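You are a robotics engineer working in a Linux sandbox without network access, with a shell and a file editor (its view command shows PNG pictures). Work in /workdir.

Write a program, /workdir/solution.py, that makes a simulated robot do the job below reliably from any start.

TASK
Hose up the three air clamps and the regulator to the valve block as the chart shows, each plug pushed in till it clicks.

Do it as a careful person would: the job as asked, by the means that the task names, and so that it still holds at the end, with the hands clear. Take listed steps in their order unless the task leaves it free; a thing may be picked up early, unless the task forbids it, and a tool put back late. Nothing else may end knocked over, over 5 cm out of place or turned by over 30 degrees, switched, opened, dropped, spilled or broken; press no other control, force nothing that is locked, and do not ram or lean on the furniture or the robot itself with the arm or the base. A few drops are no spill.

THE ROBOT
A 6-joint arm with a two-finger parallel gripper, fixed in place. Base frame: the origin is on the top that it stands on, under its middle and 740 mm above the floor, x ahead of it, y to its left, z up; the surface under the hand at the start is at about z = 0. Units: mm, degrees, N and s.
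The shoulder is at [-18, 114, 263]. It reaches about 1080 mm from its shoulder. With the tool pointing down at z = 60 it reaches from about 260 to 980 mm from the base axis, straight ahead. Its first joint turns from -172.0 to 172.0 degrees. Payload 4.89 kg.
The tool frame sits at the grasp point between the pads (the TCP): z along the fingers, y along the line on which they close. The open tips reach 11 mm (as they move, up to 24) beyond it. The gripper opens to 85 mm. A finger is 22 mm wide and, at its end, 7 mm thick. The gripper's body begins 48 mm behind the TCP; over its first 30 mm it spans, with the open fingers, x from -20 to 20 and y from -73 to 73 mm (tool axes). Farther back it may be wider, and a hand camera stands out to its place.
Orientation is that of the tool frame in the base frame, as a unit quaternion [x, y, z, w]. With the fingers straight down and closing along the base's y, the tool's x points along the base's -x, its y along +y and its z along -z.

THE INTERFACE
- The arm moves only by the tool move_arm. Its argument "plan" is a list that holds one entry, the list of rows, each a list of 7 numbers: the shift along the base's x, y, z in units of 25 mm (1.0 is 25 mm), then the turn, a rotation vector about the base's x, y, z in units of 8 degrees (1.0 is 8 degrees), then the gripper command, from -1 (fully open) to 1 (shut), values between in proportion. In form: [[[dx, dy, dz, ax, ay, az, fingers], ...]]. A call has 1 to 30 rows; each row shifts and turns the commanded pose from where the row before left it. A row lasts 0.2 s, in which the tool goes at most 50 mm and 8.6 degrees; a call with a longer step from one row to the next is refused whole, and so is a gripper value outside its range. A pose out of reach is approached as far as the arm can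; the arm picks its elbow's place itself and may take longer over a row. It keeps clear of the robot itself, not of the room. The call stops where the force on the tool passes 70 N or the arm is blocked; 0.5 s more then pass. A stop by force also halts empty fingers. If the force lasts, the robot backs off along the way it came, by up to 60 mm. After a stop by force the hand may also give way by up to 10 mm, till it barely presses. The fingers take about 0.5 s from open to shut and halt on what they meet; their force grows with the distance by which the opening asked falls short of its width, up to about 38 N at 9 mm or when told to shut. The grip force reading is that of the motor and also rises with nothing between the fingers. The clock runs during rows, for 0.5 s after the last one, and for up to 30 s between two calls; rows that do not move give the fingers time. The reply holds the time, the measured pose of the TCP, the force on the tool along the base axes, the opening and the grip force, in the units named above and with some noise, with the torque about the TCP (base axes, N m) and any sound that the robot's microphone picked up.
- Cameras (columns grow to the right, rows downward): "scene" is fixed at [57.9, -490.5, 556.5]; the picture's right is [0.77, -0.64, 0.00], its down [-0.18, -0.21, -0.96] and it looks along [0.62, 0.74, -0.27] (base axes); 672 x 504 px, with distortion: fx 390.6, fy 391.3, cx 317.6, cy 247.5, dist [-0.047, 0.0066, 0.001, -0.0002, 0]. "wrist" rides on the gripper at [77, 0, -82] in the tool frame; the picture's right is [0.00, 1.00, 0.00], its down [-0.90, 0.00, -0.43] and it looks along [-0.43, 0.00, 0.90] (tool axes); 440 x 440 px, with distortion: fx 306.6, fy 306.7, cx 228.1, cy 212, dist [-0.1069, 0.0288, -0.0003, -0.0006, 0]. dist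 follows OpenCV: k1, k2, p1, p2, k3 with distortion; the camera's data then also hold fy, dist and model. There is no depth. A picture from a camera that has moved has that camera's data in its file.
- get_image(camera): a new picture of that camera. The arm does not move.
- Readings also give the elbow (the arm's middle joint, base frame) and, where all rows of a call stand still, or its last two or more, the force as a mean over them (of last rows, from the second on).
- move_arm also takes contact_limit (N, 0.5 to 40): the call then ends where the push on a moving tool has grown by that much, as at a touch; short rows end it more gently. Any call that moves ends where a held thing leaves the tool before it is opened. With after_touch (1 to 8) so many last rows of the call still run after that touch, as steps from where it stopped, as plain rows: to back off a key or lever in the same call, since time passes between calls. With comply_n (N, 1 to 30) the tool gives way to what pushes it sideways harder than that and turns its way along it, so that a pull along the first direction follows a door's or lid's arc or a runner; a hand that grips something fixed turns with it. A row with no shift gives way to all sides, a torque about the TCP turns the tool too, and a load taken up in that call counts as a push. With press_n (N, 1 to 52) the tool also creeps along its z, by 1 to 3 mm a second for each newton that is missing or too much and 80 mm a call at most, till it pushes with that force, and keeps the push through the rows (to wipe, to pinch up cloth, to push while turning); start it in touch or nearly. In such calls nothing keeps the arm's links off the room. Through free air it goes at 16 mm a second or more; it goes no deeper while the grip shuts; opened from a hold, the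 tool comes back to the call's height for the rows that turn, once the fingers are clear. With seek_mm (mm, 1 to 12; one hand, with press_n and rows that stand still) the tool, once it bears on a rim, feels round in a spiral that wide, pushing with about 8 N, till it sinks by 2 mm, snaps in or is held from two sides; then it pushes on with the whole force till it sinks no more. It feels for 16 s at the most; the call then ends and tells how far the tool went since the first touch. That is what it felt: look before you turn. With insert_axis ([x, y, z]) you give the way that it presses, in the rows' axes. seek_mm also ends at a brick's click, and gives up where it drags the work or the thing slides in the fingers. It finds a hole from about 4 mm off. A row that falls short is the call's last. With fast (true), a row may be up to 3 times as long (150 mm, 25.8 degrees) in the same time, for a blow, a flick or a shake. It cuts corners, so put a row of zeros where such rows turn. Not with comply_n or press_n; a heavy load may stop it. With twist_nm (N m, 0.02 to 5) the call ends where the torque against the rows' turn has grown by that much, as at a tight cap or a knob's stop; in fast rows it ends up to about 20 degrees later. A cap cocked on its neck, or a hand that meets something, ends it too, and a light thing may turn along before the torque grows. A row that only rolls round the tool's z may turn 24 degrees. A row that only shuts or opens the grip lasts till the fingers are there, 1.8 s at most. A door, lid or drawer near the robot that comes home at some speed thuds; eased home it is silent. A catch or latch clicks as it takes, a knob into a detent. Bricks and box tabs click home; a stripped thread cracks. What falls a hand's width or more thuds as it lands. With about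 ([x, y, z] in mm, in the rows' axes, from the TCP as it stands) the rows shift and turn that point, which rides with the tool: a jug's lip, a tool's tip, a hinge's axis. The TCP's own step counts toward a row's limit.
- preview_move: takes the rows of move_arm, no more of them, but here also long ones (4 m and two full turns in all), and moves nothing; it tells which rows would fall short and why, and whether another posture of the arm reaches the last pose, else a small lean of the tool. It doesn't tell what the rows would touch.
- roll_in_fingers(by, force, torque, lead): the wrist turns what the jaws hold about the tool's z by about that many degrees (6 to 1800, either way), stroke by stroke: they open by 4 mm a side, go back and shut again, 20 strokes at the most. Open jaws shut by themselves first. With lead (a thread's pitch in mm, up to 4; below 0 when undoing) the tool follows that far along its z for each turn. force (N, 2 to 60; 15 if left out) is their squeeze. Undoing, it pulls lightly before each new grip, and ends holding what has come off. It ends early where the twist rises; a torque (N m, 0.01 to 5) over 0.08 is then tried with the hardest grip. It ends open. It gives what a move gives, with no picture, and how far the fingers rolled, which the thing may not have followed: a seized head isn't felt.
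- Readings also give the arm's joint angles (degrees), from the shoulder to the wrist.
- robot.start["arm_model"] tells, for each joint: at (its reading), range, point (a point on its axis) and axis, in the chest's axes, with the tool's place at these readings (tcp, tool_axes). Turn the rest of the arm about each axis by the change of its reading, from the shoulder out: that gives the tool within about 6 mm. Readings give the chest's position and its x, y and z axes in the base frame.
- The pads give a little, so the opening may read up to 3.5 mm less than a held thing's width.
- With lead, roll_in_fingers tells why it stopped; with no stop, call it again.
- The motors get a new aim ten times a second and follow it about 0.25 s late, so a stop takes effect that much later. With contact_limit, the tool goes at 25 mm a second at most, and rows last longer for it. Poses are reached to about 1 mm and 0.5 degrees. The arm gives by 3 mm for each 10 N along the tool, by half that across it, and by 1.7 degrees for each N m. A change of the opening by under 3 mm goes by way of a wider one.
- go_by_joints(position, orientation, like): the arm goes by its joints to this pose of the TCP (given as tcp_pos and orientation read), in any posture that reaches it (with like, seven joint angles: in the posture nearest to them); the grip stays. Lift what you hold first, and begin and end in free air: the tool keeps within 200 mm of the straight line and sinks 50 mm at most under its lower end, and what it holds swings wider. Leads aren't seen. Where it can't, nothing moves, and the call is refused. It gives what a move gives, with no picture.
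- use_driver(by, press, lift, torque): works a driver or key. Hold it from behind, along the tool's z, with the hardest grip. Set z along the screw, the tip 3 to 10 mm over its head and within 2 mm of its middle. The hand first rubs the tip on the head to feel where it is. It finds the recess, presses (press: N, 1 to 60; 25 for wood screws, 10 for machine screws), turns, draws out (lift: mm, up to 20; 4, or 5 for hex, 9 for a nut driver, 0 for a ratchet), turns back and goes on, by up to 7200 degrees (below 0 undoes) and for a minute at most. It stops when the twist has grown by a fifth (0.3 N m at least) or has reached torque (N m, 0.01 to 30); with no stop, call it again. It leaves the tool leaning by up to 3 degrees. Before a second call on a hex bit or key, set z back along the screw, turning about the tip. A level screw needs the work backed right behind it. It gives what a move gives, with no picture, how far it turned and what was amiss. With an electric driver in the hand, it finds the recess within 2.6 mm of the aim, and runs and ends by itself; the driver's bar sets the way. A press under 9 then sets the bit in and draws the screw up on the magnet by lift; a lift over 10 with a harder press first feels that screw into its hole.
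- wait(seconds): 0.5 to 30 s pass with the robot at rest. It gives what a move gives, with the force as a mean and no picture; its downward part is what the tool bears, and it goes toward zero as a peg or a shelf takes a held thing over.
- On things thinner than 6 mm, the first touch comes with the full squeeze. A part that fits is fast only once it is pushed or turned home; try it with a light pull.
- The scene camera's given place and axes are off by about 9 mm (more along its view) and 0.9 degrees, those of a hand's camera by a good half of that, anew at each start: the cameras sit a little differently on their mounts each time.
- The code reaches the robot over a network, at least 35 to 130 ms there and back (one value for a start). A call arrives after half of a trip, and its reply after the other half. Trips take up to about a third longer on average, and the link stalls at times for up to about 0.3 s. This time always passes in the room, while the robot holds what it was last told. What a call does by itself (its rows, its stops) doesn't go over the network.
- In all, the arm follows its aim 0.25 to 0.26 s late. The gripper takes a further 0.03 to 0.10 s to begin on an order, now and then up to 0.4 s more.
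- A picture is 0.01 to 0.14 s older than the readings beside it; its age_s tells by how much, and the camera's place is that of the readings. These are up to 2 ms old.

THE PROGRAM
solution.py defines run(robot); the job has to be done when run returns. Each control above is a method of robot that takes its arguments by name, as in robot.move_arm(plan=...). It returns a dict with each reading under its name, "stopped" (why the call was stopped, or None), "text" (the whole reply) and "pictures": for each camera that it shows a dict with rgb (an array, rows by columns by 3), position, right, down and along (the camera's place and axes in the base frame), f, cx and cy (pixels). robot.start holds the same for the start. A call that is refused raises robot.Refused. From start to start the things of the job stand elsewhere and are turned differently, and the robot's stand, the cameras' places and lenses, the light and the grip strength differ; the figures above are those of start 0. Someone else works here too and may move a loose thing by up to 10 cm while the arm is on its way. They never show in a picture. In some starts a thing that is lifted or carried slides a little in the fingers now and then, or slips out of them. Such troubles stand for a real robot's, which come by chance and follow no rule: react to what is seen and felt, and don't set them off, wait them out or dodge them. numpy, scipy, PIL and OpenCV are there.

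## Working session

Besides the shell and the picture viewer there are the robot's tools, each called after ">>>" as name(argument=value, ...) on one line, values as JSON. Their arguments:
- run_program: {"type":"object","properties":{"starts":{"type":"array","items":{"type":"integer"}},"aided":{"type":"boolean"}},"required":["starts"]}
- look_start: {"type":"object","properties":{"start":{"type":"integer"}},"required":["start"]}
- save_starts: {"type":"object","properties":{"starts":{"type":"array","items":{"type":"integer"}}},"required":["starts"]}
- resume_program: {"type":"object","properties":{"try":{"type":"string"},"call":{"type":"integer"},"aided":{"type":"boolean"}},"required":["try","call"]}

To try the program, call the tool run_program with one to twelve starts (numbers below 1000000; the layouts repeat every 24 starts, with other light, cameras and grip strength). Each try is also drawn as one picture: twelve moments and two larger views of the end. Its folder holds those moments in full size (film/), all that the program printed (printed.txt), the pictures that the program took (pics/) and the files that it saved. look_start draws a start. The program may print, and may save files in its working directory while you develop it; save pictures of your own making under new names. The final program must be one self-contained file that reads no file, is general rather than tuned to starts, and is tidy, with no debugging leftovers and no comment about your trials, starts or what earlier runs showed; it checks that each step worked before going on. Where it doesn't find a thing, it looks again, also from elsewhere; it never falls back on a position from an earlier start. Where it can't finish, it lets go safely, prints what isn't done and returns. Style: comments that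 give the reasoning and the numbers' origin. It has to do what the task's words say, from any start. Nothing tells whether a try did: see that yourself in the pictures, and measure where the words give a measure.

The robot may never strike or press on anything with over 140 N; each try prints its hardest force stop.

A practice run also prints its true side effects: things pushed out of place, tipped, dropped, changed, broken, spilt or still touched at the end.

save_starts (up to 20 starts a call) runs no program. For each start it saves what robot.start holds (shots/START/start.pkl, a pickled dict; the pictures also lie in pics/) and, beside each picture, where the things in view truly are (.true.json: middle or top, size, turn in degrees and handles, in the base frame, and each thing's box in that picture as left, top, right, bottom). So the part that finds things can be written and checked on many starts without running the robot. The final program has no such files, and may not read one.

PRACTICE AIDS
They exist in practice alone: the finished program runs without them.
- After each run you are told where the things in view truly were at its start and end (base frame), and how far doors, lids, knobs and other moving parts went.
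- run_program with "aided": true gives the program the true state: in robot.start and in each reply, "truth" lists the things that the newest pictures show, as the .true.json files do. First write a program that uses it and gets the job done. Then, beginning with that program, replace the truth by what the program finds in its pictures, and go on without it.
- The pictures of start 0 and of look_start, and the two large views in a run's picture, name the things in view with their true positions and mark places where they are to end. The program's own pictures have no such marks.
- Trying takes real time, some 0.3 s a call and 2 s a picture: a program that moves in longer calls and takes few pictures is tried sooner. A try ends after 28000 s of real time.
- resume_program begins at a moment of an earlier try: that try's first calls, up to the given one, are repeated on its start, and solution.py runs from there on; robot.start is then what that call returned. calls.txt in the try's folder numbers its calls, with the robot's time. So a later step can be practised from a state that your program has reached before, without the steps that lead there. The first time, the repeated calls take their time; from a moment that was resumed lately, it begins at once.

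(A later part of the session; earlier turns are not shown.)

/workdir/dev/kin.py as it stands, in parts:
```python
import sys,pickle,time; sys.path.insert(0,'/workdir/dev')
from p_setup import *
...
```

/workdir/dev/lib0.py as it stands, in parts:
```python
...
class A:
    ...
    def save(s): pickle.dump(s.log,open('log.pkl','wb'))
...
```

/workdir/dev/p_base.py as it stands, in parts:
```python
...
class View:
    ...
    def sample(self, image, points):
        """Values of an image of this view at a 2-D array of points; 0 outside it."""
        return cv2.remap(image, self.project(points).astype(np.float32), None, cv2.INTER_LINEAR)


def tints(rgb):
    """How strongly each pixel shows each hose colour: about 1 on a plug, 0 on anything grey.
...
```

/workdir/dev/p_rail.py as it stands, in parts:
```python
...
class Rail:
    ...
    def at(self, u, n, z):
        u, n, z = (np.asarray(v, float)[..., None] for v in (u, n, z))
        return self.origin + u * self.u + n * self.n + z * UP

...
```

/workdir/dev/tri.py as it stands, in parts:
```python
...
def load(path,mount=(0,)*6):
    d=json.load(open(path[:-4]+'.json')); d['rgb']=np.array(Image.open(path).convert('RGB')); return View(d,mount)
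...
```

>>> run_program(starts=[36,37,38,39,40,41,42,43,44,45,46,47])

```text
start 36: the program ran to its end; ended at 30 s after 22 calls; force stops 0; side effects: none; picture: runs/013_start36/film.png
truly, at the start (base frame, mm): red air hose middle [367.0, 103.0, 4.0]; red hose plug middle [241.0, 131.0, 8.0], turned 67.0 degrees; red hose plug middle [260.0, 174.0, 8.0], turned 67.0 degrees; blue air hose middle [380.0, 285.0, 6.0]; blue hose plug middle [262.0, 241.0, 9.0], turned -64.0 degrees; blue hose plug middle [257.0, 280.0, 8.0], turned -94.0 degrees; yellow air hose middle [364.0, 350.0, 6.0]; yellow hose plug middle [237.0, 342.0, 8.0], turned 83.0 degrees; yellow hose plug middle [237.0, 384.0, 8.0], turned 84.0 degrees; blue air hose middle [335.0, 444.0, 4.0]; blue hose plug middle [214.0, 489.0, 8.0], turned 59.0 degrees; blue hose plug middle [238.0, 529.0, 8.0], turned 59.0 degrees; yellow air hose middle [358.0, 690.0, 13.0]; yellow hose plug middle [275.0, 596.0, 9.0], turned -35.0 degrees; yellow hose plug middle [251.0, 624.0, 9.0], turned -62.0 degrees; blue air hose middle [349.0, 629.0, 8.0]
truly, at the end (base frame, mm): red air hose middle [367.0, 103.0, 4.0]; red hose plug middle [241.0, 131.0, 8.0], turned 67.0 degrees; red hose plug middle [260.0, 174.0, 8.0], turned 67.0 degrees; blue air hose middle [380.0, 285.0, 6.0]; blue hose plug middle [262.0, 241.0, 9.0], turned -64.0 degrees; blue hose plug middle [257.0, 280.0, 8.0], turned -94.0 degrees; yellow air hose middle [364.0, 350.0, 6.0]; yellow hose plug middle [237.0, 342.0, 8.0], turned 83.0 degrees; yellow hose plug middle [237.0, 384.0, 8.0], turned 84.0 degrees; blue air hose middle [335.0, 444.0, 4.0]; blue hose plug middle [214.0, 489.0, 8.0], turned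 59.0 degrees; blue hose plug middle [238.0, 529.0, 8.0], turned 59.0 degrees; yellow air hose middle [358.0, 690.0, 13.0]; yellow hose plug middle [275.0, 596.0, 9.0], turned -35.0 degrees; yellow hose plug middle [251.0, 624.0, 9.0], turned -62.0 degrees; blue air hose middle [349.0, 629.0, 8.0]
cal [158.07 391.51  -1.1  179.99] [ 0.33 -4.16 -1.27 -0.1   0.25  0.32] 0.09

start 37: the program ran to its end; ended at 32 s after 22 calls; force stops 0; side effects: none; picture: runs/013_start37/film.png
truly, at the start (base frame, mm): red air hose middle [163.0, -276.0, 4.0]; red hose plug middle [223.0, -162.0, 8.0], turned -39.0 degrees; red hose plug middle [260.0, -191.0, 8.0], turned -39.0 degrees; blue air hose middle [283.0, -304.0, 6.0]; blue hose plug middle [286.0, -179.0, 9.0], turned -177.0 degrees; blue hose plug middle [327.0, -188.0, 8.0], turned 155.0 degrees; yellow air hose middle [416.0, -349.0, 4.0]; yellow hose plug middle [403.0, -220.0, 8.0], turned -5.0 degrees; yellow hose plug middle [456.0, -225.0, 8.0], turned -8.0 degrees; blue air hose middle [548.0, -334.0, 4.0]; blue hose plug middle [537.0, -205.0, 8.0], turned -5.0 degrees; blue hose plug middle [583.0, -209.0, 8.0], turned -5.0 degrees; yellow air hose middle [664.0, -361.0, 4.0]; yellow hose plug middle [631.0, -236.0, 8.0], turned 4.0 degrees; yellow hose plug middle [678.0, -232.0, 8.0], turned 4.0 degrees; blue air hose middle [756.0, -395.0, 4.0]
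truly, at the end (base frame, mm): red air hose middle [163.0, -276.0, 4.0]; red hose plug middle [223.0, -162.0, 8.0], turned -39.0 degrees; red hose plug middle [260.0, -191.0, 8.0], turned -39.0 degrees; blue air hose middle [283.0, -304.0, 6.0]; blue hose plug middle [286.0, -179.0, 9.0], turned -177.0 degrees; blue hose plug middle [327.0, -188.0, 8.0], turned 155.0 degrees; yellow air hose middle [416.0, -349.0, 4.0]; yellow air hose middle [664.0, -361.0, 4.0]; blue air hose middle [756.0, -395.0, 4.0]; yellow air hose middle [965.0, -344.0, 4.0]; yellow hose plug middle [883.0, -245.0, 8.0], turned 29.0 degrees; yellow hose plug middle [924.0, -222.0, 8.0], turned 29.0 degrees
cal [ 442.25 -110.53   -0.69   90.06] [-4.35  3.51  5.8  -0.4   0.12 -0.25] 0.12

start 38: the program ran to its end; ended at 32 s after 22 calls; force stops 0; side effects: none; picture: runs/013_start38/film.png
truly, at the start (base frame, mm): red air hose middle [449.0, 163.0, 4.0]; red hose plug middle [325.0, 199.0, 8.0], turned 64.0 degrees; red hose plug middle [341.0, 232.0, 8.0], turned 68.0 degrees; blue air hose middle [389.0, 286.0, 4.0]; blue hose plug middle [268.0, 322.0, 8.0], turned 62.0 degrees; blue hose plug middle [284.0, 364.0, 8.0], turned 62.0 degrees; yellow air hose middle [468.0, 482.0, 4.0]; yellow hose plug middle [345.0, 443.0, 8.0], turned 97.0 degrees; yellow hose plug middle [339.0, 490.0, 8.0], turned 97.0 degrees; blue air hose middle [410.0, 598.0, 4.0]; blue hose plug middle [291.0, 549.0, 8.0], turned 102.0 degrees; blue hose plug middle [281.0, 595.0, 8.0], turned 102.0 degrees; yellow air hose middle [407.0, 692.0, 11.0]; yellow hose plug middle [289.0, 649.0, 9.0], turned -64.0 degrees; yellow hose plug middle [283.0, 676.0, 8.0], turned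 -89.0 degrees; blue air hose middle [407.0, 720.0, 5.0]
truly, at the end (base frame, mm): red air hose middle [449.0, 163.0, 4.0]; red hose plug middle [325.0, 199.0, 8.0], turned 64.0 degrees; red hose plug middle [341.0, 232.0, 8.0], turned 68.0 degrees; blue air hose middle [389.0, 286.0, 4.0]; blue hose plug middle [268.0, 322.0, 8.0], turned 62.0 degrees; blue hose plug middle [284.0, 364.0, 8.0], turned 62.0 degrees; yellow air hose middle [468.0, 482.0, 4.0]; yellow hose plug middle [345.0, 443.0, 8.0], turned 97.0 degrees; yellow hose plug middle [339.0, 490.0, 8.0], turned 97.0 degrees; blue air hose middle [410.0, 598.0, 4.0]; blue hose plug middle [291.0, 549.0, 8.0], turned 102.0 degrees; blue hose plug middle [281.0, 595.0, 8.0], turned 102.0 degrees; yellow air hose middle [407.0, 692.0, 11.0]; yellow hose plug middle [289.0, 649.0, 9.0], turned -64.0 degrees; yellow hose plug middle [283.0, 676.0, 8.0], turned -89.0 degrees; blue air hose middle [407.0, 720.0, 5.0]
cal [208.59 442.66  -1.04 180.03] [ 3.94 -4.46  3.5  -0.28 -0.11 -0.09] 0.05

start 39: the program ran to its end; ended at 31 s after 22 calls; force stops 0; side effects: none; picture: runs/013_start39/film.png
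truly, at the start (base frame, mm): red air hose middle [470.0, 341.0, 9.0]; red hose plug middle [353.0, 283.0, 8.0], turned 105.0 degrees; red hose plug middle [341.0, 338.0, 9.0], turned 103.0 degrees; blue air hose middle [396.0, 338.0, 10.0]; blue hose plug middle [271.0, 333.0, 8.0], turned 81.0 degrees; blue hose plug middle [276.0, 380.0, 8.0], turned 82.0 degrees; yellow air hose middle [436.0, 433.0, 4.0]; yellow hose plug middle [307.0, 427.0, 8.0], turned 82.0 degrees; yellow hose plug middle [313.0, 474.0, 8.0], turned 82.0 degrees; blue air hose middle [430.0, 582.0, 4.0]; blue hose plug middle [308.0, 540.0, 8.0], turned 99.0 degrees; blue hose plug middle [301.0, 587.0, 8.0], turned 99.0 degrees; yellow air hose middle [410.0, 703.0, 16.0]; yellow hose plug middle [300.0, 641.0, 8.0], turned 109.0 degrees; yellow hose plug middle [284.0, 685.0, 8.0], turned 109.0 degrees; blue air hose middle [474.0, 679.0, 4.0]
truly, at the end (base frame, mm): red air hose middle [470.0, 341.0, 9.0]; red hose plug middle [353.0, 283.0, 8.0], turned 105.0 degrees; red hose plug middle [341.0, 338.0, 9.0], turned 103.0 degrees; blue air hose middle [396.0, 338.0, 10.0]; blue hose plug middle [271.0, 333.0, 8.0], turned 81.0 degrees; blue hose plug middle [276.0, 380.0, 8.0], turned 82.0 degrees; yellow air hose middle [436.0, 433.0, 4.0]; yellow hose plug middle [307.0, 427.0, 8.0], turned 82.0 degrees; yellow hose plug middle [313.0, 474.0, 8.0], turned 82.0 degrees; blue air hose middle [430.0, 582.0, 4.0]; blue hose plug middle [308.0, 540.0, 8.0], turned 99.0 degrees; blue hose plug middle [301.0, 587.0, 8.0], turned 99.0 degrees; yellow air hose middle [410.0, 703.0, 16.0]; yellow hose plug middle [300.0, 641.0, 8.0], turned 109.0 degrees; yellow hose plug middle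 [284.0, 685.0, 8.0], turned 109.0 degrees; blue air hose middle [474.0, 679.0, 4.0]
cal [ 2.1058e+02  4.4161e+02 -4.2000e-01  1.7998e+02] [-1.04  1.35  4.68 -0.27 -0.13 -0.3 ] 0.09

start 40: the program ran to its end; ended at 30 s after 22 calls; force stops 0; side effects: none; picture: runs/013_start40/film.png
truly, at the start (base frame, mm): red air hose middle [380.0, 216.0, 4.0]; red hose plug middle [266.0, 156.0, 8.0], turned 107.0 degrees; red hose plug middle [252.0, 201.0, 8.0], turned 107.0 degrees; blue air hose middle [443.0, 374.0, 4.0]; blue hose plug middle [318.0, 341.0, 8.0], turned 94.0 degrees; blue hose plug middle [315.0, 384.0, 8.0], turned 97.0 degrees; yellow air hose middle [376.0, 404.0, 7.0]; yellow hose plug middle [255.0, 374.0, 10.0], turned -68.0 degrees; yellow hose plug middle [251.0, 406.0, 8.0], turned -96.0 degrees; blue air hose middle [357.0, 466.0, 6.0]; blue hose plug middle [234.0, 495.0, 8.0], turned 66.0 degrees; blue hose plug middle [243.0, 524.0, 8.0], turned 72.0 degrees; yellow air hose middle [381.0, 666.0, 8.0]; yellow hose plug middle [315.0, 561.0, 9.0], turned -27.0 degrees; yellow hose plug middle [278.0, 592.0, 8.0], turned -56.0 degrees; blue air hose middle [348.0, 682.0, 12.0]
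truly, at the end (base frame, mm): red air hose middle [380.0, 216.0, 4.0]; red hose plug middle [266.0, 156.0, 8.0], turned 107.0 degrees; red hose plug middle [252.0, 201.0, 8.0], turned 107.0 degrees; blue air hose middle [443.0, 374.0, 4.0]; blue hose plug middle [318.0, 341.0, 8.0], turned 94.0 degrees; blue hose plug middle [315.0, 384.0, 8.0], turned 97.0 degrees; yellow air hose middle [376.0, 404.0, 7.0]; yellow hose plug middle [255.0, 374.0, 10.0], turned -68.0 degrees; yellow hose plug middle [251.0, 406.0, 8.0], turned -96.0 degrees; blue air hose middle [357.0, 466.0, 6.0]; blue hose plug middle [234.0, 495.0, 8.0], turned 66.0 degrees; blue hose plug middle [243.0, 524.0, 8.0], turned 72.0 degrees; yellow air hose middle [381.0, 666.0, 8.0]; yellow hose plug middle [315.0, 561.0, 9.0], turned -27.0 degrees; yellow hose plug middle [278.0, 592.0, 8.0], turned -56.0 degrees; blue air hose middle [348.0, 682.0, 12.0]
cal [ 1.5787e+02  3.9246e+02 -3.5000e-01  1.8001e+02] [ 3.61 -2.03  8.36 -0.09 -0.35  0.45] 0.09

start 41: the program ran to its end; ended at 32 s after 22 calls; force stops 0; side effects: none; picture: runs/013_start41/film.png
truly, at the start (base frame, mm): red air hose middle [215.0, -255.0, 4.0]; red hose plug middle [186.0, -129.0, 8.0], turned 2.0 degrees; red hose plug middle [233.0, -128.0, 8.0], turned 2.0 degrees; blue air hose middle [366.0, -330.0, 4.0]; blue hose plug middle [325.0, -208.0, 8.0], turned 8.0 degrees; blue hose plug middle [372.0, -202.0, 8.0], turned 8.0 degrees; yellow air hose middle [449.0, -282.0, 4.0]; yellow hose plug middle [441.0, -153.0, 8.0], turned -7.0 degrees; yellow hose plug middle [487.0, -158.0, 8.0], turned -7.0 degrees; blue air hose middle [576.0, -244.0, 4.0]; blue hose plug middle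 [554.0, -117.0, 8.0], turned 0.0 degrees; blue hose plug middle [601.0, -117.0, 8.0], turned 0.0 degrees; yellow air hose middle [752.0, -259.0, 19.0]; yellow hose plug middle [667.0, -166.0, 9.0], turned -122.0 degrees; yellow hose plug middle [690.0, -151.0, 8.0], turned -150.0 degrees; blue air hose middle [814.0, -297.0, 19.0]
truly, at the end (base frame, mm): red air hose middle [215.0, -255.0, 4.0]; red hose plug middle [186.0, -129.0, 8.0], turned 2.0 degrees; red hose plug middle [233.0, -128.0, 8.0], turned 2.0 degrees; blue air hose middle [366.0, -330.0, 4.0]; blue hose plug middle [325.0, -208.0, 8.0], turned 8.0 degrees; blue hose plug middle [372.0, -202.0, 8.0], turned 8.0 degrees; yellow air hose middle [449.0, -282.0, 4.0]; yellow hose plug middle [441.0, -153.0, 8.0], turned -7.0 degrees; yellow hose plug middle [487.0, -158.0, 8.0], turned -7.0 degrees; blue air hose middle [576.0, -244.0, 4.0]; blue hose plug middle [554.0, -117.0, 8.0], turned 0.0 degrees; blue hose plug middle [601.0, -117.0, 8.0], turned 0.0 degrees
cal [ 4.4179e+02 -5.9630e+01 -5.0000e-02  9.0020e+01] [ 0.75  2.86 -5.89 -0.08 -0.16  0.05] 0.09

start 42: the program ran to its end; ended at 31 s after 22 calls; force stops 0; side effects: none; picture: runs/013_start42/film.png
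truly, at the start (base frame, mm): red air hose middle [180.0, -304.0, 4.0]; red hose plug middle [192.0, -176.0, 8.0], turned -16.0 degrees; red hose plug middle [237.0, -189.0, 8.0], turned -16.0 degrees; blue air hose middle [320.0, -332.0, 4.0]; blue hose plug middle [328.0, -203.0, 8.0], turned -14.0 degrees; blue hose plug middle [374.0, -215.0, 8.0], turned -14.0 degrees; yellow air hose middle [441.0, -312.0, 6.0]; yellow hose plug middle [461.0, -188.0, 9.0], turned 175.0 degrees; yellow hose plug middle [497.0, -200.0, 8.0], turned 150.0 degrees; blue air hose middle [588.0, -246.0, 4.0]; blue hose plug middle [576.0, -120.0, 8.0], turned -3.0 degrees; blue hose plug middle [595.0, -119.0, 8.0], turned 6.0 degrees; yellow air hose middle [656.0, -262.0, 4.0]; yellow hose plug middle [654.0, -133.0, 8.0], turned -10.0 degrees; yellow hose plug middle [701.0, -141.0, 8.0], turned -10.0 degrees; blue air hose middle [817.0, -268.0, 4.0]
truly, at the end (base frame, mm): red air hose middle [180.0, -304.0, 4.0]; red hose plug middle [192.0, -176.0, 8.0], turned -16.0 degrees; red hose plug middle [237.0, -189.0, 8.0], turned -16.0 degrees; blue air hose middle [320.0, -332.0, 4.0]; blue hose plug middle [328.0, -203.0, 8.0], turned -14.0 degrees; blue hose plug middle [374.0, -215.0, 8.0], turned -14.0 degrees; yellow air hose middle [441.0, -312.0, 6.0]; yellow hose plug middle [461.0, -188.0, 9.0], turned 175.0 degrees; yellow hose plug middle [497.0, -200.0, 8.0], turned 150.0 degrees; blue air hose middle [588.0, -246.0, 4.0]; blue hose plug middle [576.0, -120.0, 8.0], turned -3.0 degrees; blue hose plug middle [595.0, -119.0, 8.0], turned 6.0 degrees; yellow air hose middle [656.0, -262.0, 4.0]; yellow hose plug middle [654.0, -133.0, 8.0], turned -10.0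 degrees
cal [441.57 -60.02  -0.5   89.96] [ 0.77 -5.7  -5.88  0.11 -0.04  0.2 ] 0.06

start 43: the program ran to its end; ended at 34 s after 22 calls; force stops 0; side effects: none; picture: runs/013_start43/film.png
truly, at the start (base frame, mm): red air hose middle [204.0, -292.0, 4.0]; red hose plug middle [226.0, -164.0, 8.0], turned -20.0 degrees; red hose plug middle [270.0, -181.0, 8.0], turned -20.0 degrees; blue air hose middle [421.0, -353.0, 4.0]; blue hose plug middle [329.0, -262.0, 8.0], turned 35.0 degrees; blue hose plug middle [368.0, -236.0, 8.0], turned 35.0 degrees; yellow air hose middle [345.0, -278.0, 14.0]; yellow hose plug middle [382.0, -160.0, 8.0], turned -22.0 degrees; yellow hose plug middle [426.0, -177.0, 8.0], turned -22.0 degrees; blue air hose middle [554.0, -308.0, 4.0]; blue hose plug middle [498.0, -191.0, 8.0], turned 15.0 degrees; blue hose plug middle [544.0, -179.0, 8.0], turned 15.0 degrees; yellow air hose middle [689.0, -332.0, 4.0]; yellow hose plug middle [656.0, -207.0, 8.0], turned 4.0 degrees; yellow hose plug middle [703.0, -204.0, 8.0], turned 4.0 degrees; blue air hose middle [760.0, -332.0, 4.0]
truly, at the end (base frame, mm): red air hose middle [204.0, -292.0, 4.0]; blue air hose middle [554.0, -308.0, 4.0]; blue hose plug middle [498.0, -191.0, 8.0], turned 15.0 degrees; blue hose plug middle [544.0, -179.0, 8.0], turned 15.0 degrees; yellow hose plug middle [865.0, -227.0, 8.0], turned 32.0 degrees; yellow hose plug middle [905.0, -202.0, 8.0], turned 32.0 degrees
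cal [ 442.49 -110.13   -0.97   90.01] [ 2.19  0.34  1.45 -0.42  0.6  -0.27] 0.11

start 44: the program ran to its end; ended at 30 s after 22 calls; force stops 0; side effects: none; picture: runs/013_start44/film.png
truly, at the start (base frame, mm): red air hose middle [201.0, -324.0, 4.0]; red hose plug middle [209.0, -195.0, 8.0], turned -14.0 degrees; red hose plug middle [254.0, -207.0, 8.0], turned -14.0 degrees; blue air hose middle [277.0, -308.0, 4.0]; blue hose plug middle [303.0, -182.0, 8.0], turned -22.0 degrees; blue hose plug middle [347.0, -200.0, 8.0], turned -22.0 degrees; yellow air hose middle [489.0, -364.0, 4.0]; yellow hose plug middle [431.0, -249.0, 8.0], turned 16.0 degrees; yellow hose plug middle [477.0, -236.0, 8.0], turned 16.0 degrees; blue air hose middle [606.0, -324.0, 7.0]; blue hose plug middle [537.0, -213.0, 8.0], turned 23.0 degrees; blue hose plug middle [579.0, -199.0, 8.0], turned 23.0 degrees; yellow air hose middle [672.0, -345.0, 6.0]; yellow hose plug middle [656.0, -220.0, 8.0], turned -4.0 degrees; yellow hose plug middle [690.0, -215.0, 8.0], turned 1.0 degrees; blue air hose middle [742.0, -302.0, 4.0]
truly, at the end (base frame, mm): red air hose middle [201.0, -324.0, 4.0]; red hose plug middle [209.0, -195.0, 8.0], turned -14.0 degrees; red hose plug middle [254.0, -207.0, 8.0], turned -14.0 degrees; blue air hose middle [277.0, -308.0, 4.0]; blue hose plug middle [303.0, -182.0, 8.0], turned -22.0 degrees; blue hose plug middle [347.0, -200.0, 8.0], turned -22.0 degrees; yellow air hose middle [489.0, -364.0, 4.0]; yellow hose plug middle [431.0, -249.0, 8.0], turned 16.0 degrees; yellow hose plug middle [477.0, -236.0, 8.0], turned 16.0 degrees; blue air hose middle [606.0, -324.0, 7.0]; blue hose plug middle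 [537.0, -213.0, 8.0], turned 23.0 degrees; blue hose plug middle [579.0, -199.0, 8.0], turned 23.0 degrees; yellow air hose middle [672.0, -345.0, 6.0]; yellow hose plug middle [656.0, -220.0, 8.0], turned -4.0 degrees; yellow hose plug middle [690.0, -215.0, 8.0], turned 1.0 degrees; blue air hose middle [742.0, -302.0, 4.0]
cal [ 4.4161e+02 -1.0999e+02 -2.0000e-02  8.9970e+01] [-0.17  0.91  5.33 -0.22 -0.12 -0.36] 0.09

start 45: the program ran to its end; ended at 29 s after 22 calls; force stops 0; side effects: none; picture: runs/013_start45/film.png
truly, at the start (base frame, mm): red air hose middle [208.0, -286.0, 4.0]; red hose plug middle [214.0, -157.0, 8.0], turned -13.0 degrees; red hose plug middle [260.0, -168.0, 8.0], turned -13.0 degrees; blue air hose middle [413.0, -392.0, 9.0]; blue hose plug middle [327.0, -301.0, 10.0], turned -129.0 degrees; blue hose plug middle [359.0, -279.0, 8.0], turned -160.0 degrees; yellow air hose middle [417.0, -394.0, 9.0]; yellow hose plug middle [440.0, -269.0, 8.0], turned -21.0 degrees; yellow hose plug middle [484.0, -282.0, 8.0], turned -22.0 degrees; blue air hose middle [524.0, -300.0, 4.0]; blue hose plug middle [504.0, -170.0, 8.0], turned -10.0 degrees; blue hose plug middle [550.0, -178.0, 8.0], turned -10.0 degrees; yellow air hose middle [647.0, -341.0, 4.0]; yellow hose plug middle [657.0, -213.0, 8.0], turned -15.0 degrees; yellow hose plug middle [702.0, -225.0, 8.0], turned -15.0 degrees; blue air hose middle [771.0, -347.0, 4.0]
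truly, at the end (base frame, mm): red air hose middle [208.0, -286.0, 4.0]; red hose plug middle [214.0, -157.0, 8.0], turned -13.0 degrees; red hose plug middle [260.0, -168.0, 8.0], turned -13.0 degrees; blue air hose middle [413.0, -392.0, 9.0]; blue hose plug middle [327.0, -301.0, 10.0], turned -129.0 degrees; blue hose plug middle [359.0, -279.0, 8.0], turned -160.0 degrees; yellow air hose middle [417.0, -394.0, 9.0]; yellow hose plug middle [440.0, -269.0, 8.0], turned -21.0 degrees; yellow hose plug middle [484.0, -282.0, 8.0], turned -22.0 degrees; blue air hose middle [524.0, -300.0, 4.0]; blue hose plug middle [504.0, -170.0, 8.0], turned -10.0 degrees; blue hose plug middle [550.0, -178.0, 8.0], turned -10.0 degrees; yellow air hose middle [647.0, -341.0, 4.0]; yellow hose plug middle [657.0, -213.0, 8.0], turned -15.0 degrees; yellow hose plug middle [702.0, -225.0, 8.0], turned -15.0 degrees; blue air hose middle [771.0, -347.0, 4.0]
cal [ 442.37 -109.75   -1.02   90.02] [-2.27 -0.16 -6.54 -0.18 -0.29 -0.04] 0.11

start 46: the program ran to its end; ended at 30 s after 22 calls; force stops 0; side effects: none; picture: runs/013_start46/film.png
truly, at the start (base frame, mm): red air hose middle [176.0, -308.0, 4.0]; red hose plug middle [200.0, -181.0, 8.0], turned -21.0 degrees; red hose plug middle [244.0, -199.0, 8.0], turned -21.0 degrees; blue air hose middle [328.0, -309.0, 4.0]; blue hose plug middle [311.0, -181.0, 8.0], turned -3.0 degrees; blue hose plug middle [358.0, -184.0, 8.0], turned -3.0 degrees; yellow air hose middle [466.0, -280.0, 4.0]; yellow hose plug middle [410.0, -164.0, 8.0], turned 15.0 degrees; yellow hose plug middle [456.0, -152.0, 8.0], turned 15.0 degrees; blue air hose middle [563.0, -259.0, 6.0]; blue hose plug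 middle [540.0, -130.0, 8.0], turned 0.0 degrees; blue hose plug middle [598.0, -135.0, 8.0], turned -5.0 degrees; yellow air hose middle [578.0, -291.0, 9.0]; yellow hose plug middle [643.0, -183.0, 9.0], turned -40.0 degrees; yellow hose plug middle [671.0, -202.0, 9.0], turned -38.0 degrees; blue air hose middle [833.0, -312.0, 9.0]
truly, at the end (base frame, mm): red air hose middle [176.0, -308.0, 4.0]; red hose plug middle [200.0, -181.0, 8.0], turned -21.0 degrees; red hose plug middle [244.0, -199.0, 8.0], turned -21.0 degrees; blue air hose middle [328.0, -309.0, 4.0]; blue hose plug middle [311.0, -181.0, 8.0], turned -3.0 degrees; blue hose plug middle [358.0, -184.0, 8.0], turned -3.0 degrees; yellow air hose middle [466.0, -280.0, 4.0]; yellow hose plug middle [410.0, -164.0, 8.0], turned 15.0 degrees; yellow hose plug middle [456.0, -152.0, 8.0], turned 15.0 degrees; blue air hose middle [563.0, -259.0, 6.0]; blue hose plug middle [540.0, -130.0, 8.0], turned 0.0 degrees; blue hose plug middle [598.0, -135.0, 8.0], turned -5.0 degrees; yellow air hose middle [578.0, -291.0, 9.0]; yellow hose plug middle [643.0, -183.0, 9.0], turned -40.0 degrees; yellow hose plug middle [671.0, -202.0, 9.0], turned -38.0 degrees; blue air hose middle [833.0, -312.0, 9.0]
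cal [ 4.4148e+02 -6.0370e+01 -3.0000e-01  9.0020e+01] [ 3.55 -0.19 -0.23 -0.06  0.09  0.11] 0.08

start 47: the program ran to its end; ended at 29 s after 22 calls; force stops 0; side effects: none; picture: runs/013_start47/film.png
truly, at the start (base frame, mm): red air hose middle [391.0, 253.0, 6.0]; red hose plug middle [294.0, 170.0, 8.0], turned 123.0 degrees; red hose plug middle [282.0, 188.0, 8.0], turned 128.0 degrees; blue air hose middle [339.0, 240.0, 10.0]; blue hose plug middle [219.0, 272.0, 9.0], turned -98.0 degrees; blue hose plug middle [226.0, 297.0, 8.0], turned -122.0 degrees; yellow air hose middle [304.0, 391.0, 4.0]; yellow hose plug middle [176.0, 374.0, 8.0], turned 87.0 degrees; yellow hose plug middle [178.0, 421.0, 8.0], turned 87.0 degrees; blue air hose middle [304.0, 525.0, 17.0]; blue hose plug middle [190.0, 467.0, 9.0], turned 98.0 degrees; blue hose plug middle [175.0, 521.0, 8.0], turned 100.0 degrees; yellow air hose middle [298.0, 631.0, 7.0]; yellow hose plug middle [187.0, 570.0, 8.0], turned 112.0 degrees; yellow hose plug middle [171.0, 614.0, 8.0], turned 112.0 degrees; blue air hose middle [383.0, 587.0, 6.0]
truly, at the end (base frame, mm): red air hose middle [391.0, 253.0, 6.0]; red hose plug middle [294.0, 170.0, 8.0], turned 123.0 degrees; red hose plug middle [282.0, 188.0, 8.0], turned 128.0 degrees; blue air hose middle [339.0, 240.0, 10.0]; blue hose plug middle [219.0, 272.0, 9.0], turned -98.0 degrees; blue hose plug middle [226.0, 297.0, 8.0], turned -122.0 degrees; yellow air hose middle [304.0, 391.0, 4.0]; yellow hose plug middle [176.0, 374.0, 8.0], turned 87.0 degrees; yellow hose plug middle [178.0, 421.0, 8.0], turned 87.0 degrees; blue air hose middle [304.0, 525.0, 17.0]; blue hose plug middle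 [190.0, 467.0, 9.0], turned 98.0 degrees; blue hose plug middle [175.0, 521.0, 8.0], turned 100.0 degrees; yellow air hose middle [298.0, 631.0, 7.0]; yellow hose plug middle [187.0, 570.0, 8.0], turned 112.0 degrees; yellow hose plug middle [171.0, 614.0, 8.0], turned 112.0 degrees; blue air hose middle [383.0, 587.0, 6.0]
cal [110.97 391.65  -0.94 180.07] [-0.64 -2.11  5.71  0.26 -0.43 -0.09] 0.07
```

```bash
cd /workdir; cat > dev/data.py <<'EOF'
import sys,pickle,glob; sys.path.insert(0,'/workdir/dev')
from p_setup import *
from PIL import Image
np.set_printoptions(precision=1,suppress=True,linewidth=200)
def L(s): return pickle.load(open(glob.glob(f'/workdir/runs/01[23]_start{s}/log.pkl')[0],'rb'))
def rect(view,rail,u0=-340,u1=560,n0=-420,n1=20,res=1.0,z=5,img=None):
    us,ns=np.arange(u0,u1,res),np.arange(n1,n0,-res)
    return view.sample(view.rgb if img is None else img,rail.at(us[None,:],ns[:,None],z))
def grid(ims,cols,path):
    h,w=ims[0].shape[:2]; rows=-(-len(ims)//cols); out=np.zeros((rows*h,cols*w,3),np.uint8)
    for i,im in enumerate(ims): out[i//cols*h:i//cols*h+im.shape[0],i%cols*w:i%cols*w+im.shape[1]]=im
    Image.fromarray(out).save(path)
EOF
python3 - <<'EOF'
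import sys; sys.path.insert(0,'/workdir/dev')
from data import *
ims=[];ch=[]
for s in range(24,48):
    l=L(s); r=l['rail']; a,b,c=[rect(v,r,res=1.8) for v in l['survey']]
    m=c.copy(); i=int(340/1.8); j=int(570/1.8); m[:,i:j]=b[:,i:j]; m[:,j:]=a[:,j:]
    cv2.putText(m,str(s),(5,235),0,0.7,(255,255,255),2); ims.append(m)
    ch.append(l['chart'].rgb[30:290,20:420])
grid(ims,4,'/workdir/dev/m1.png'); grid(ch,5,'/workdir/dev/m2.png')
EOF
```

```text
(no output)
```

View /workdir/dev/m1.png

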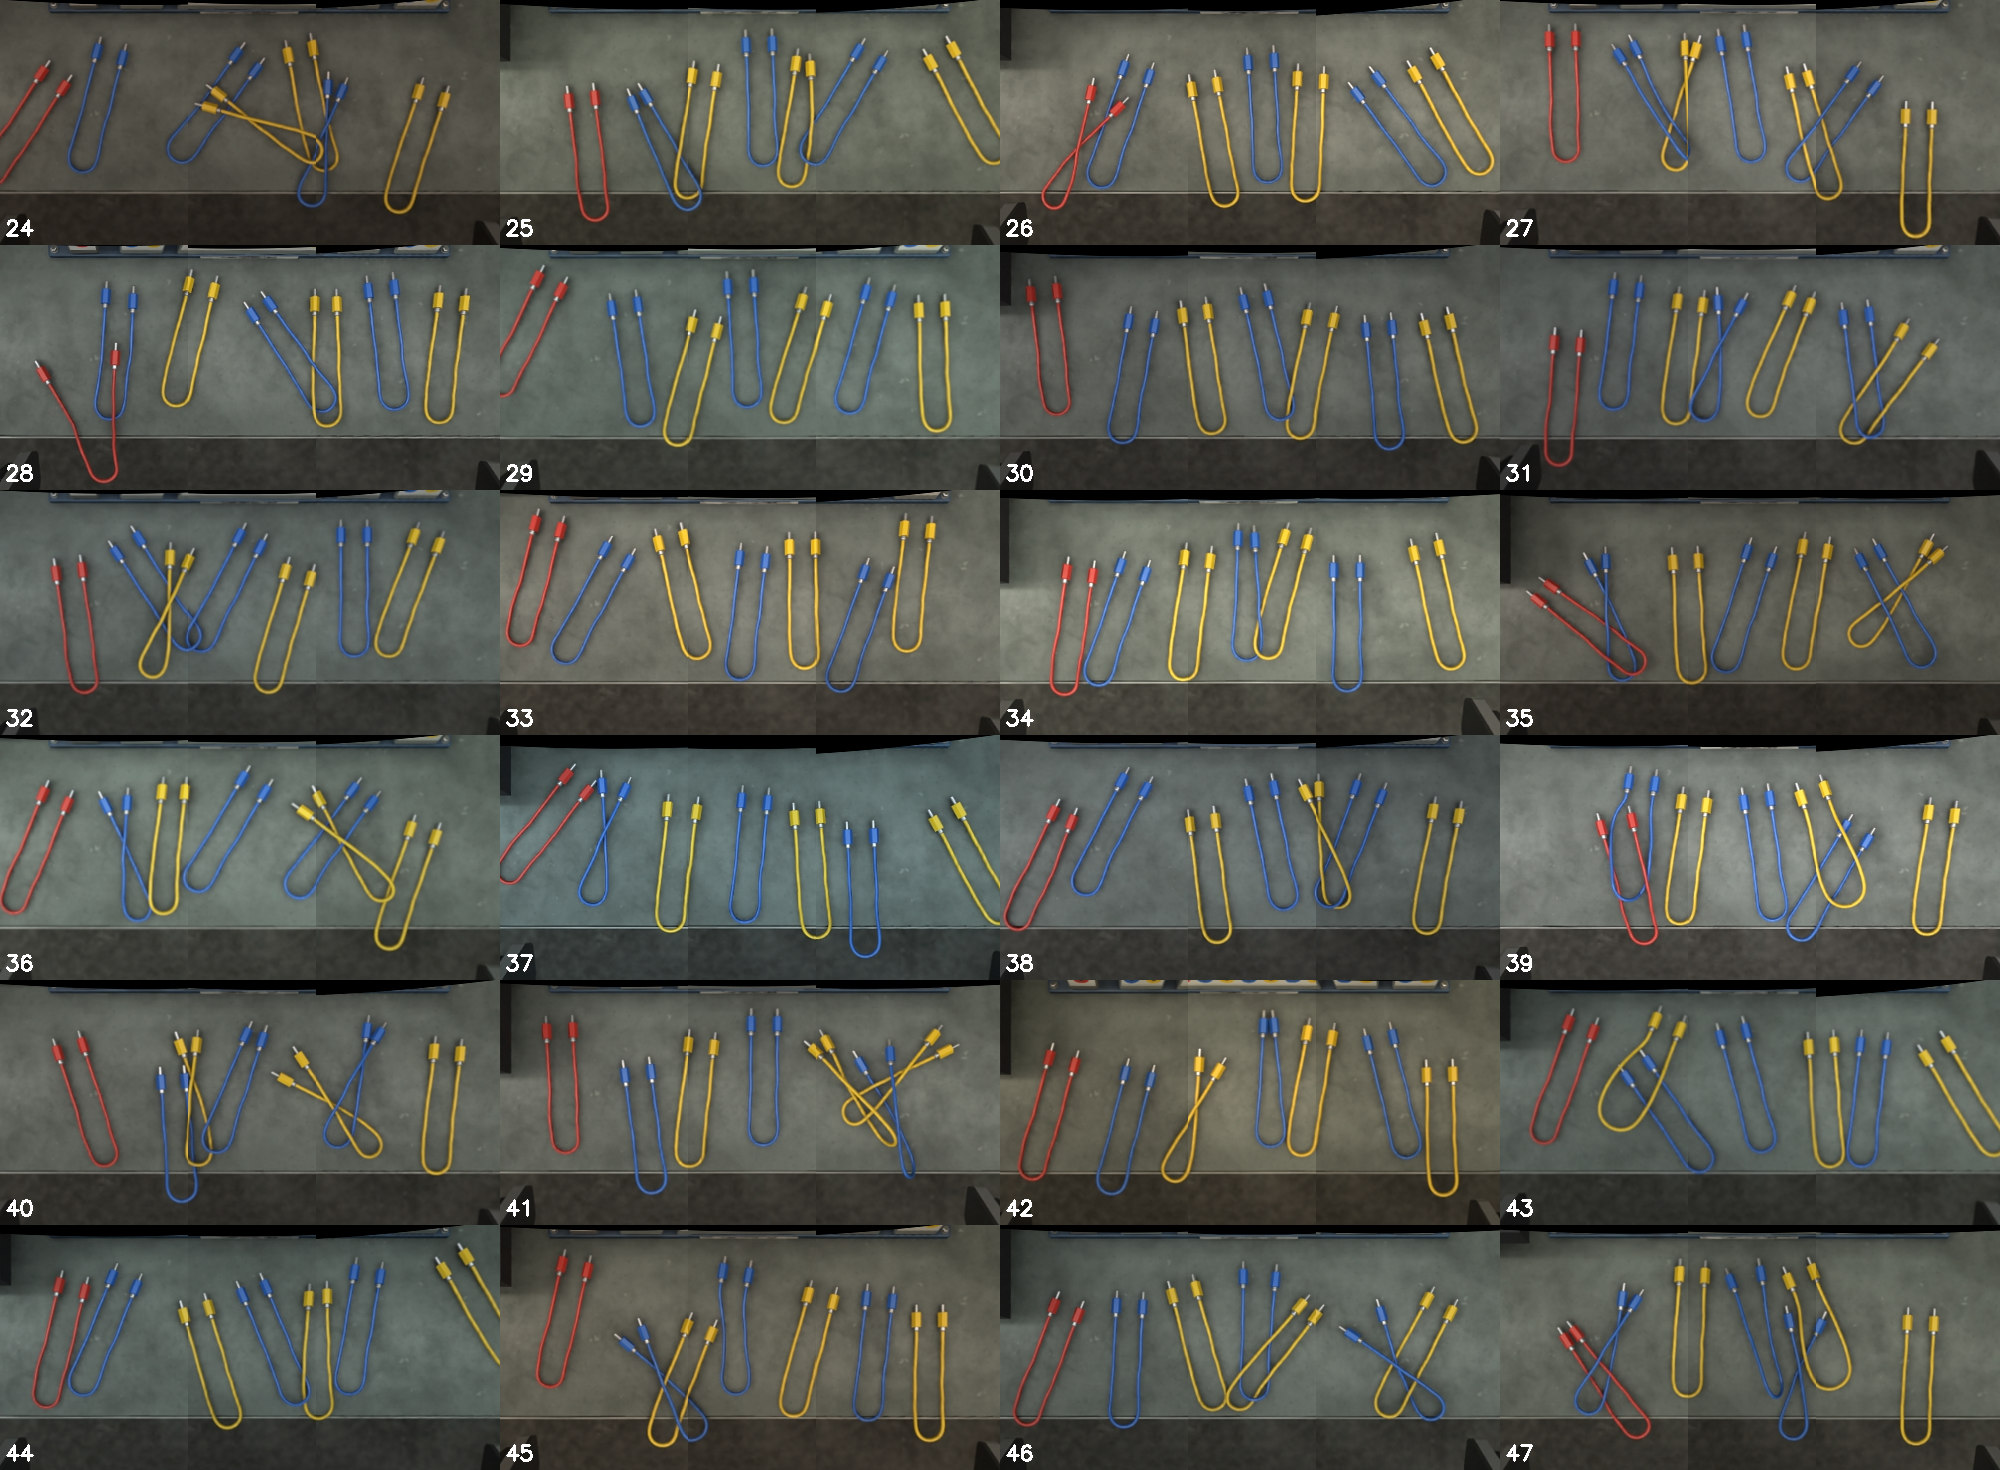

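View /workdir/dev/m2.png

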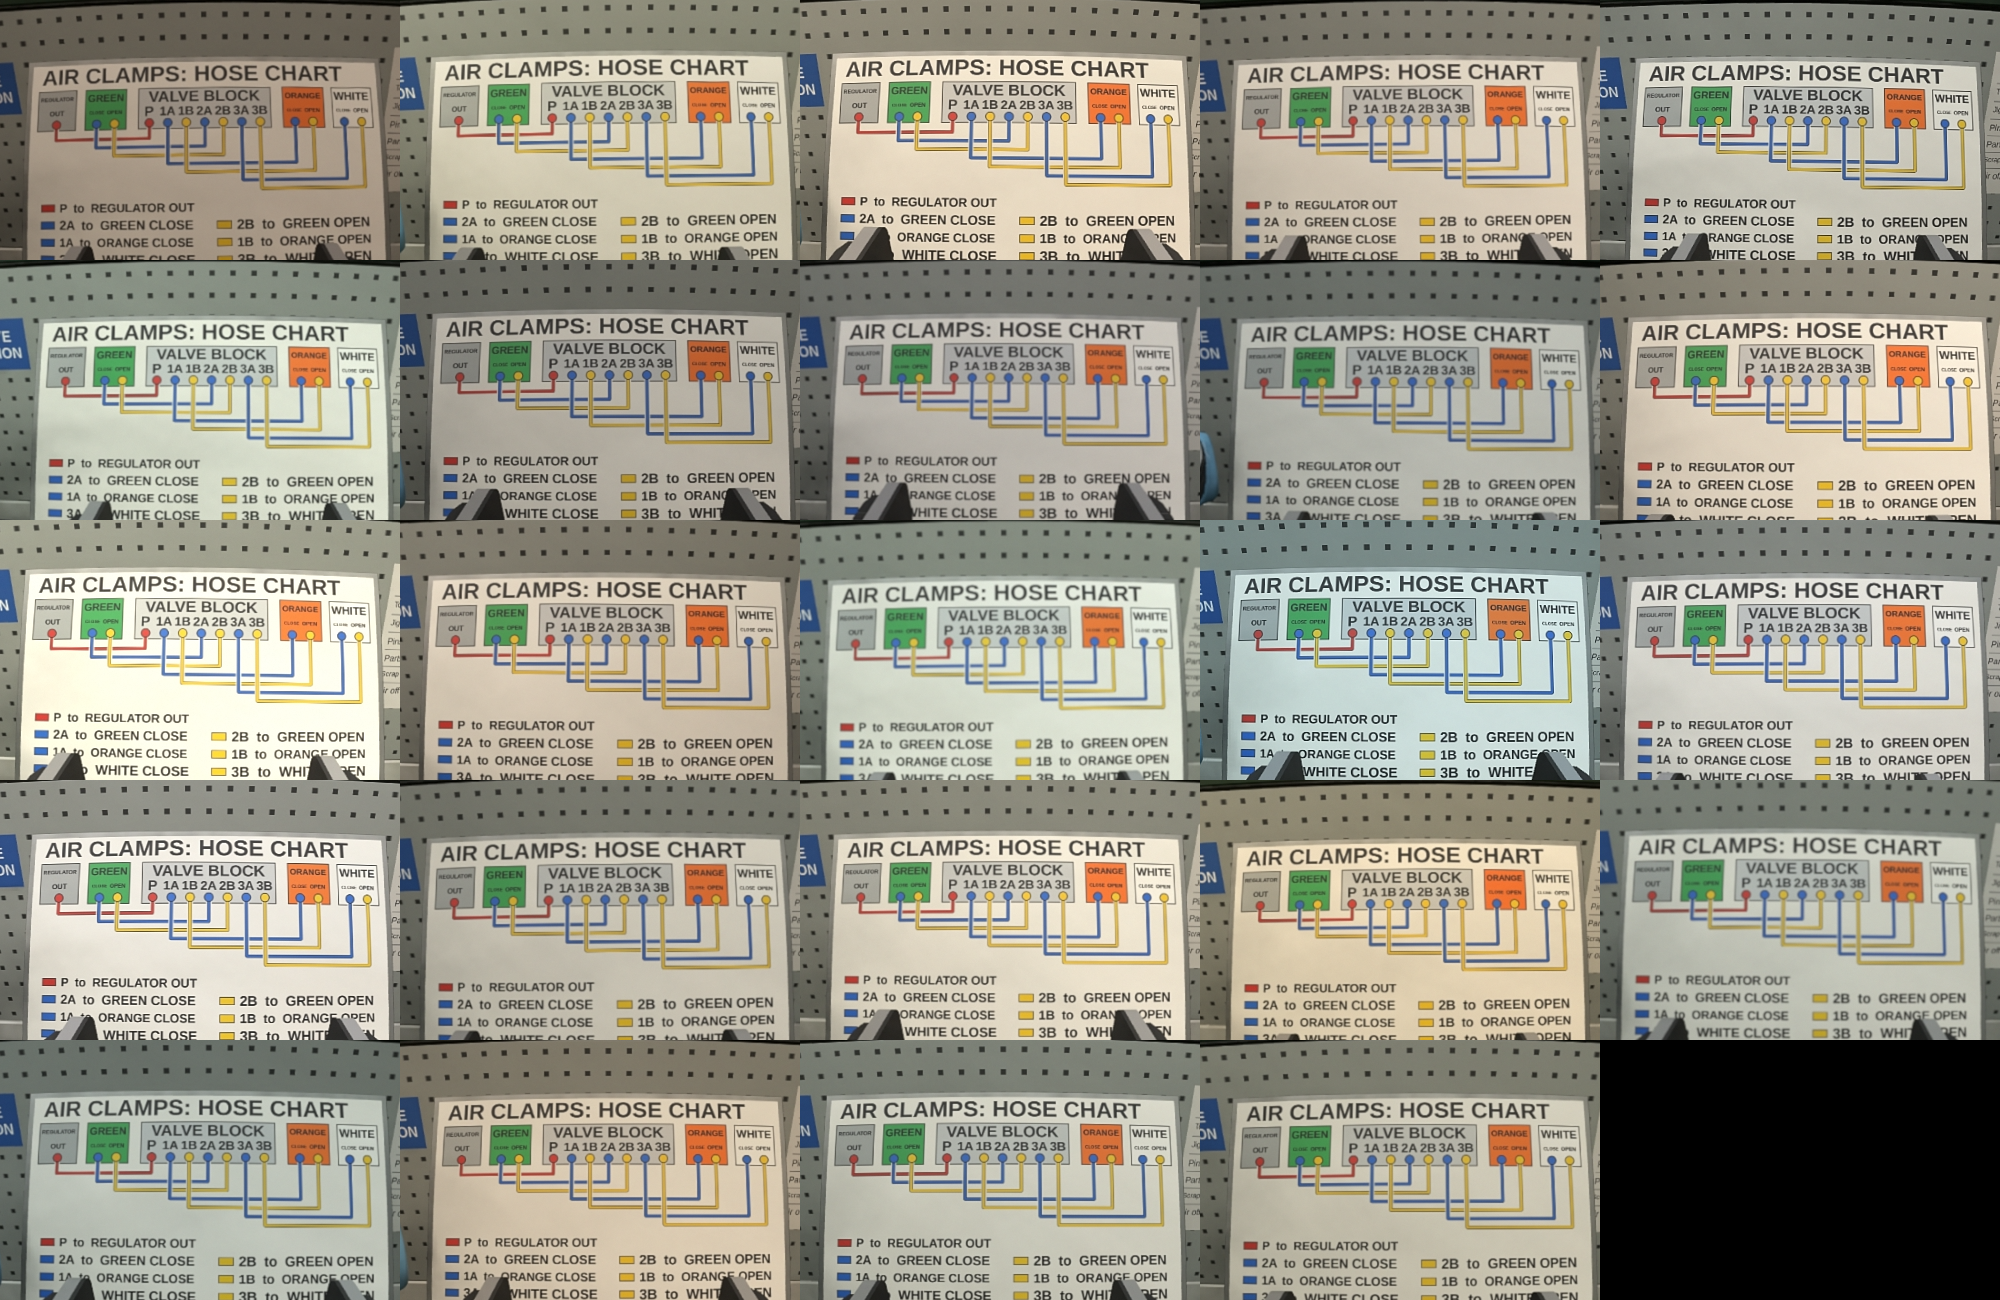

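```bash
cd /workdir; python3 - <<'EOF'
import sys; sys.path.insert(0,'/workdir/dev')
from data import *
ims=[]
for s,k,u in [(47,2,-260),(41,0,190),(27,2,-170),(42,1,60),(39,2,-220),(43,2,-200),(47,1,50),(40,2,-110),(37,2,-290)]:
    l=L(s); r=l['rail']; m=rect(l['survey'][k],r,u,u+260,-250,-30,0.4,z=8)
    cv2.putText(m,str(s),(5,535),0,0.7,(255,255,255),2); ims.append(m)
grid(ims,3,'/workdir/dev/m1.png')
for s in range(24,48):
    l=L(s); out=[]
    v=l['survey'][1]; med=np.median(v.rgb[:260].reshape(-1,3),0)
    for c,v in (('red',l['survey'][2]),('blue',l['survey'][1]),('yellow',l['survey'][1])):
        t=tints(v.rgb)[c]; t[:15]=0; m=cv2.erode((t>0.5).astype(np.uint8),np.ones((5,5)))>0
        out.append(np.median(v.rgb[m],0)/med*med.mean())
    print(s,med,*[o.round() for o in out], np.median(l['survey'][1].rgb.reshape(-1,3),0))
EOF
```

```text
24 [77. 75. 66.] [146.  62.  62.] [ 52.  76. 135.] [164. 133.  55.] [62. 61. 53.]
25 [100. 104.  91.] [179.  75.  75.] [ 71. 109. 192.] [214. 174.  75.] [78. 83. 72.]
26 [105. 104.  93.] [201.  79.  78.] [ 78. 114. 198.] [223. 186.  82.] [82. 82. 73.]
27 [107. 107.  97.] [188.  74.  71.] [ 73. 111. 200.] [226. 183.  76.] [84. 85. 77.]
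28 [ 94. 100.  94.] [180.  74.  73.] [ 74. 104. 180.] [226. 180.  73.] [74. 79. 74.]
29 [ 92. 103.  96.] [197.  69.  65.] [ 70. 102. 175.] [221. 174.  71.] [73. 83. 76.]
30 [90. 93. 87.] [155.  53.  50.] [ 68.  99. 171.] [212. 170.  67.] [70. 74. 68.]
31 [87. 92. 87.] [153.  62.  61.] [ 64.  93. 165.] [203. 161.  60.] [68. 73. 68.]
32 [88. 96. 91.] [176.  75.  76.] [ 67.  98. 170.] [204. 161.  68.] [69. 76. 72.]
33 [113. 114. 103.] [196.  74.  72.] [ 84. 119. 206.] [243. 198.  83.] [93. 95. 84.]
34 [116. 121. 108.] [226.  93.  93.] [ 88. 125. 220.] [253. 206.  83.] [93. 98. 87.]
35 [83. 83. 74.] [168.  71.  71.] [ 52.  80. 148.] [180. 147.  61.] [65. 66. 57.]
36 [104. 116. 108.] [205.  84.  82.] [ 78. 113. 193.] [231. 186.  80.] [81. 92. 84.]
37 [ 89. 107. 105.] [195.  63.  60.] [ 79. 111. 185.] [240. 187.  75.] [69. 84. 82.]
38 [ 93. 101.  98.] [200.  80.  78.] [ 70. 104. 182.] [226. 178.  73.] [73. 81. 78.]
39 [121. 127. 120.] [231.  93.  92.] [ 94. 136. 233.] [259. 223.  95.] [95. 99. 92.]
40 [88. 92. 85.] [182.  73.  72.] [ 61.  91. 161.] [202. 159.  60.] [69. 73. 66.]
41 [92. 95. 86.] [168.  59.  57.] [ 67. 100. 178.] [207. 165.  65.] [71. 75. 66.]
42 [106. 104.  88.] [156.  63.  62.] [ 69. 104. 186.] [215. 174.  77.] [86. 86. 71.]
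43 [85. 93. 87.] [166.  61.  60.] [ 67.  96. 162.] [197. 156.  64.] [66. 74. 68.]
44 [80. 90. 85.] [173.  66.  65.] [ 65.  91. 159.] [201. 159.  67.] [62. 71. 66.]
45 [89. 88. 77.] [165.  62.  59.] [ 61.  91. 165.] [193. 157.  65.] [68. 68. 58.]
46 [89. 97. 90.] [162.  61.  59.] [ 70. 101. 174.] [214. 168.  70.] [71.  77.5 70. ]
47 [81. 85. 76.] [179.  73.  72.] [ 59.  87. 156.] [186. 149.  59.] [65. 69. 60.]
```

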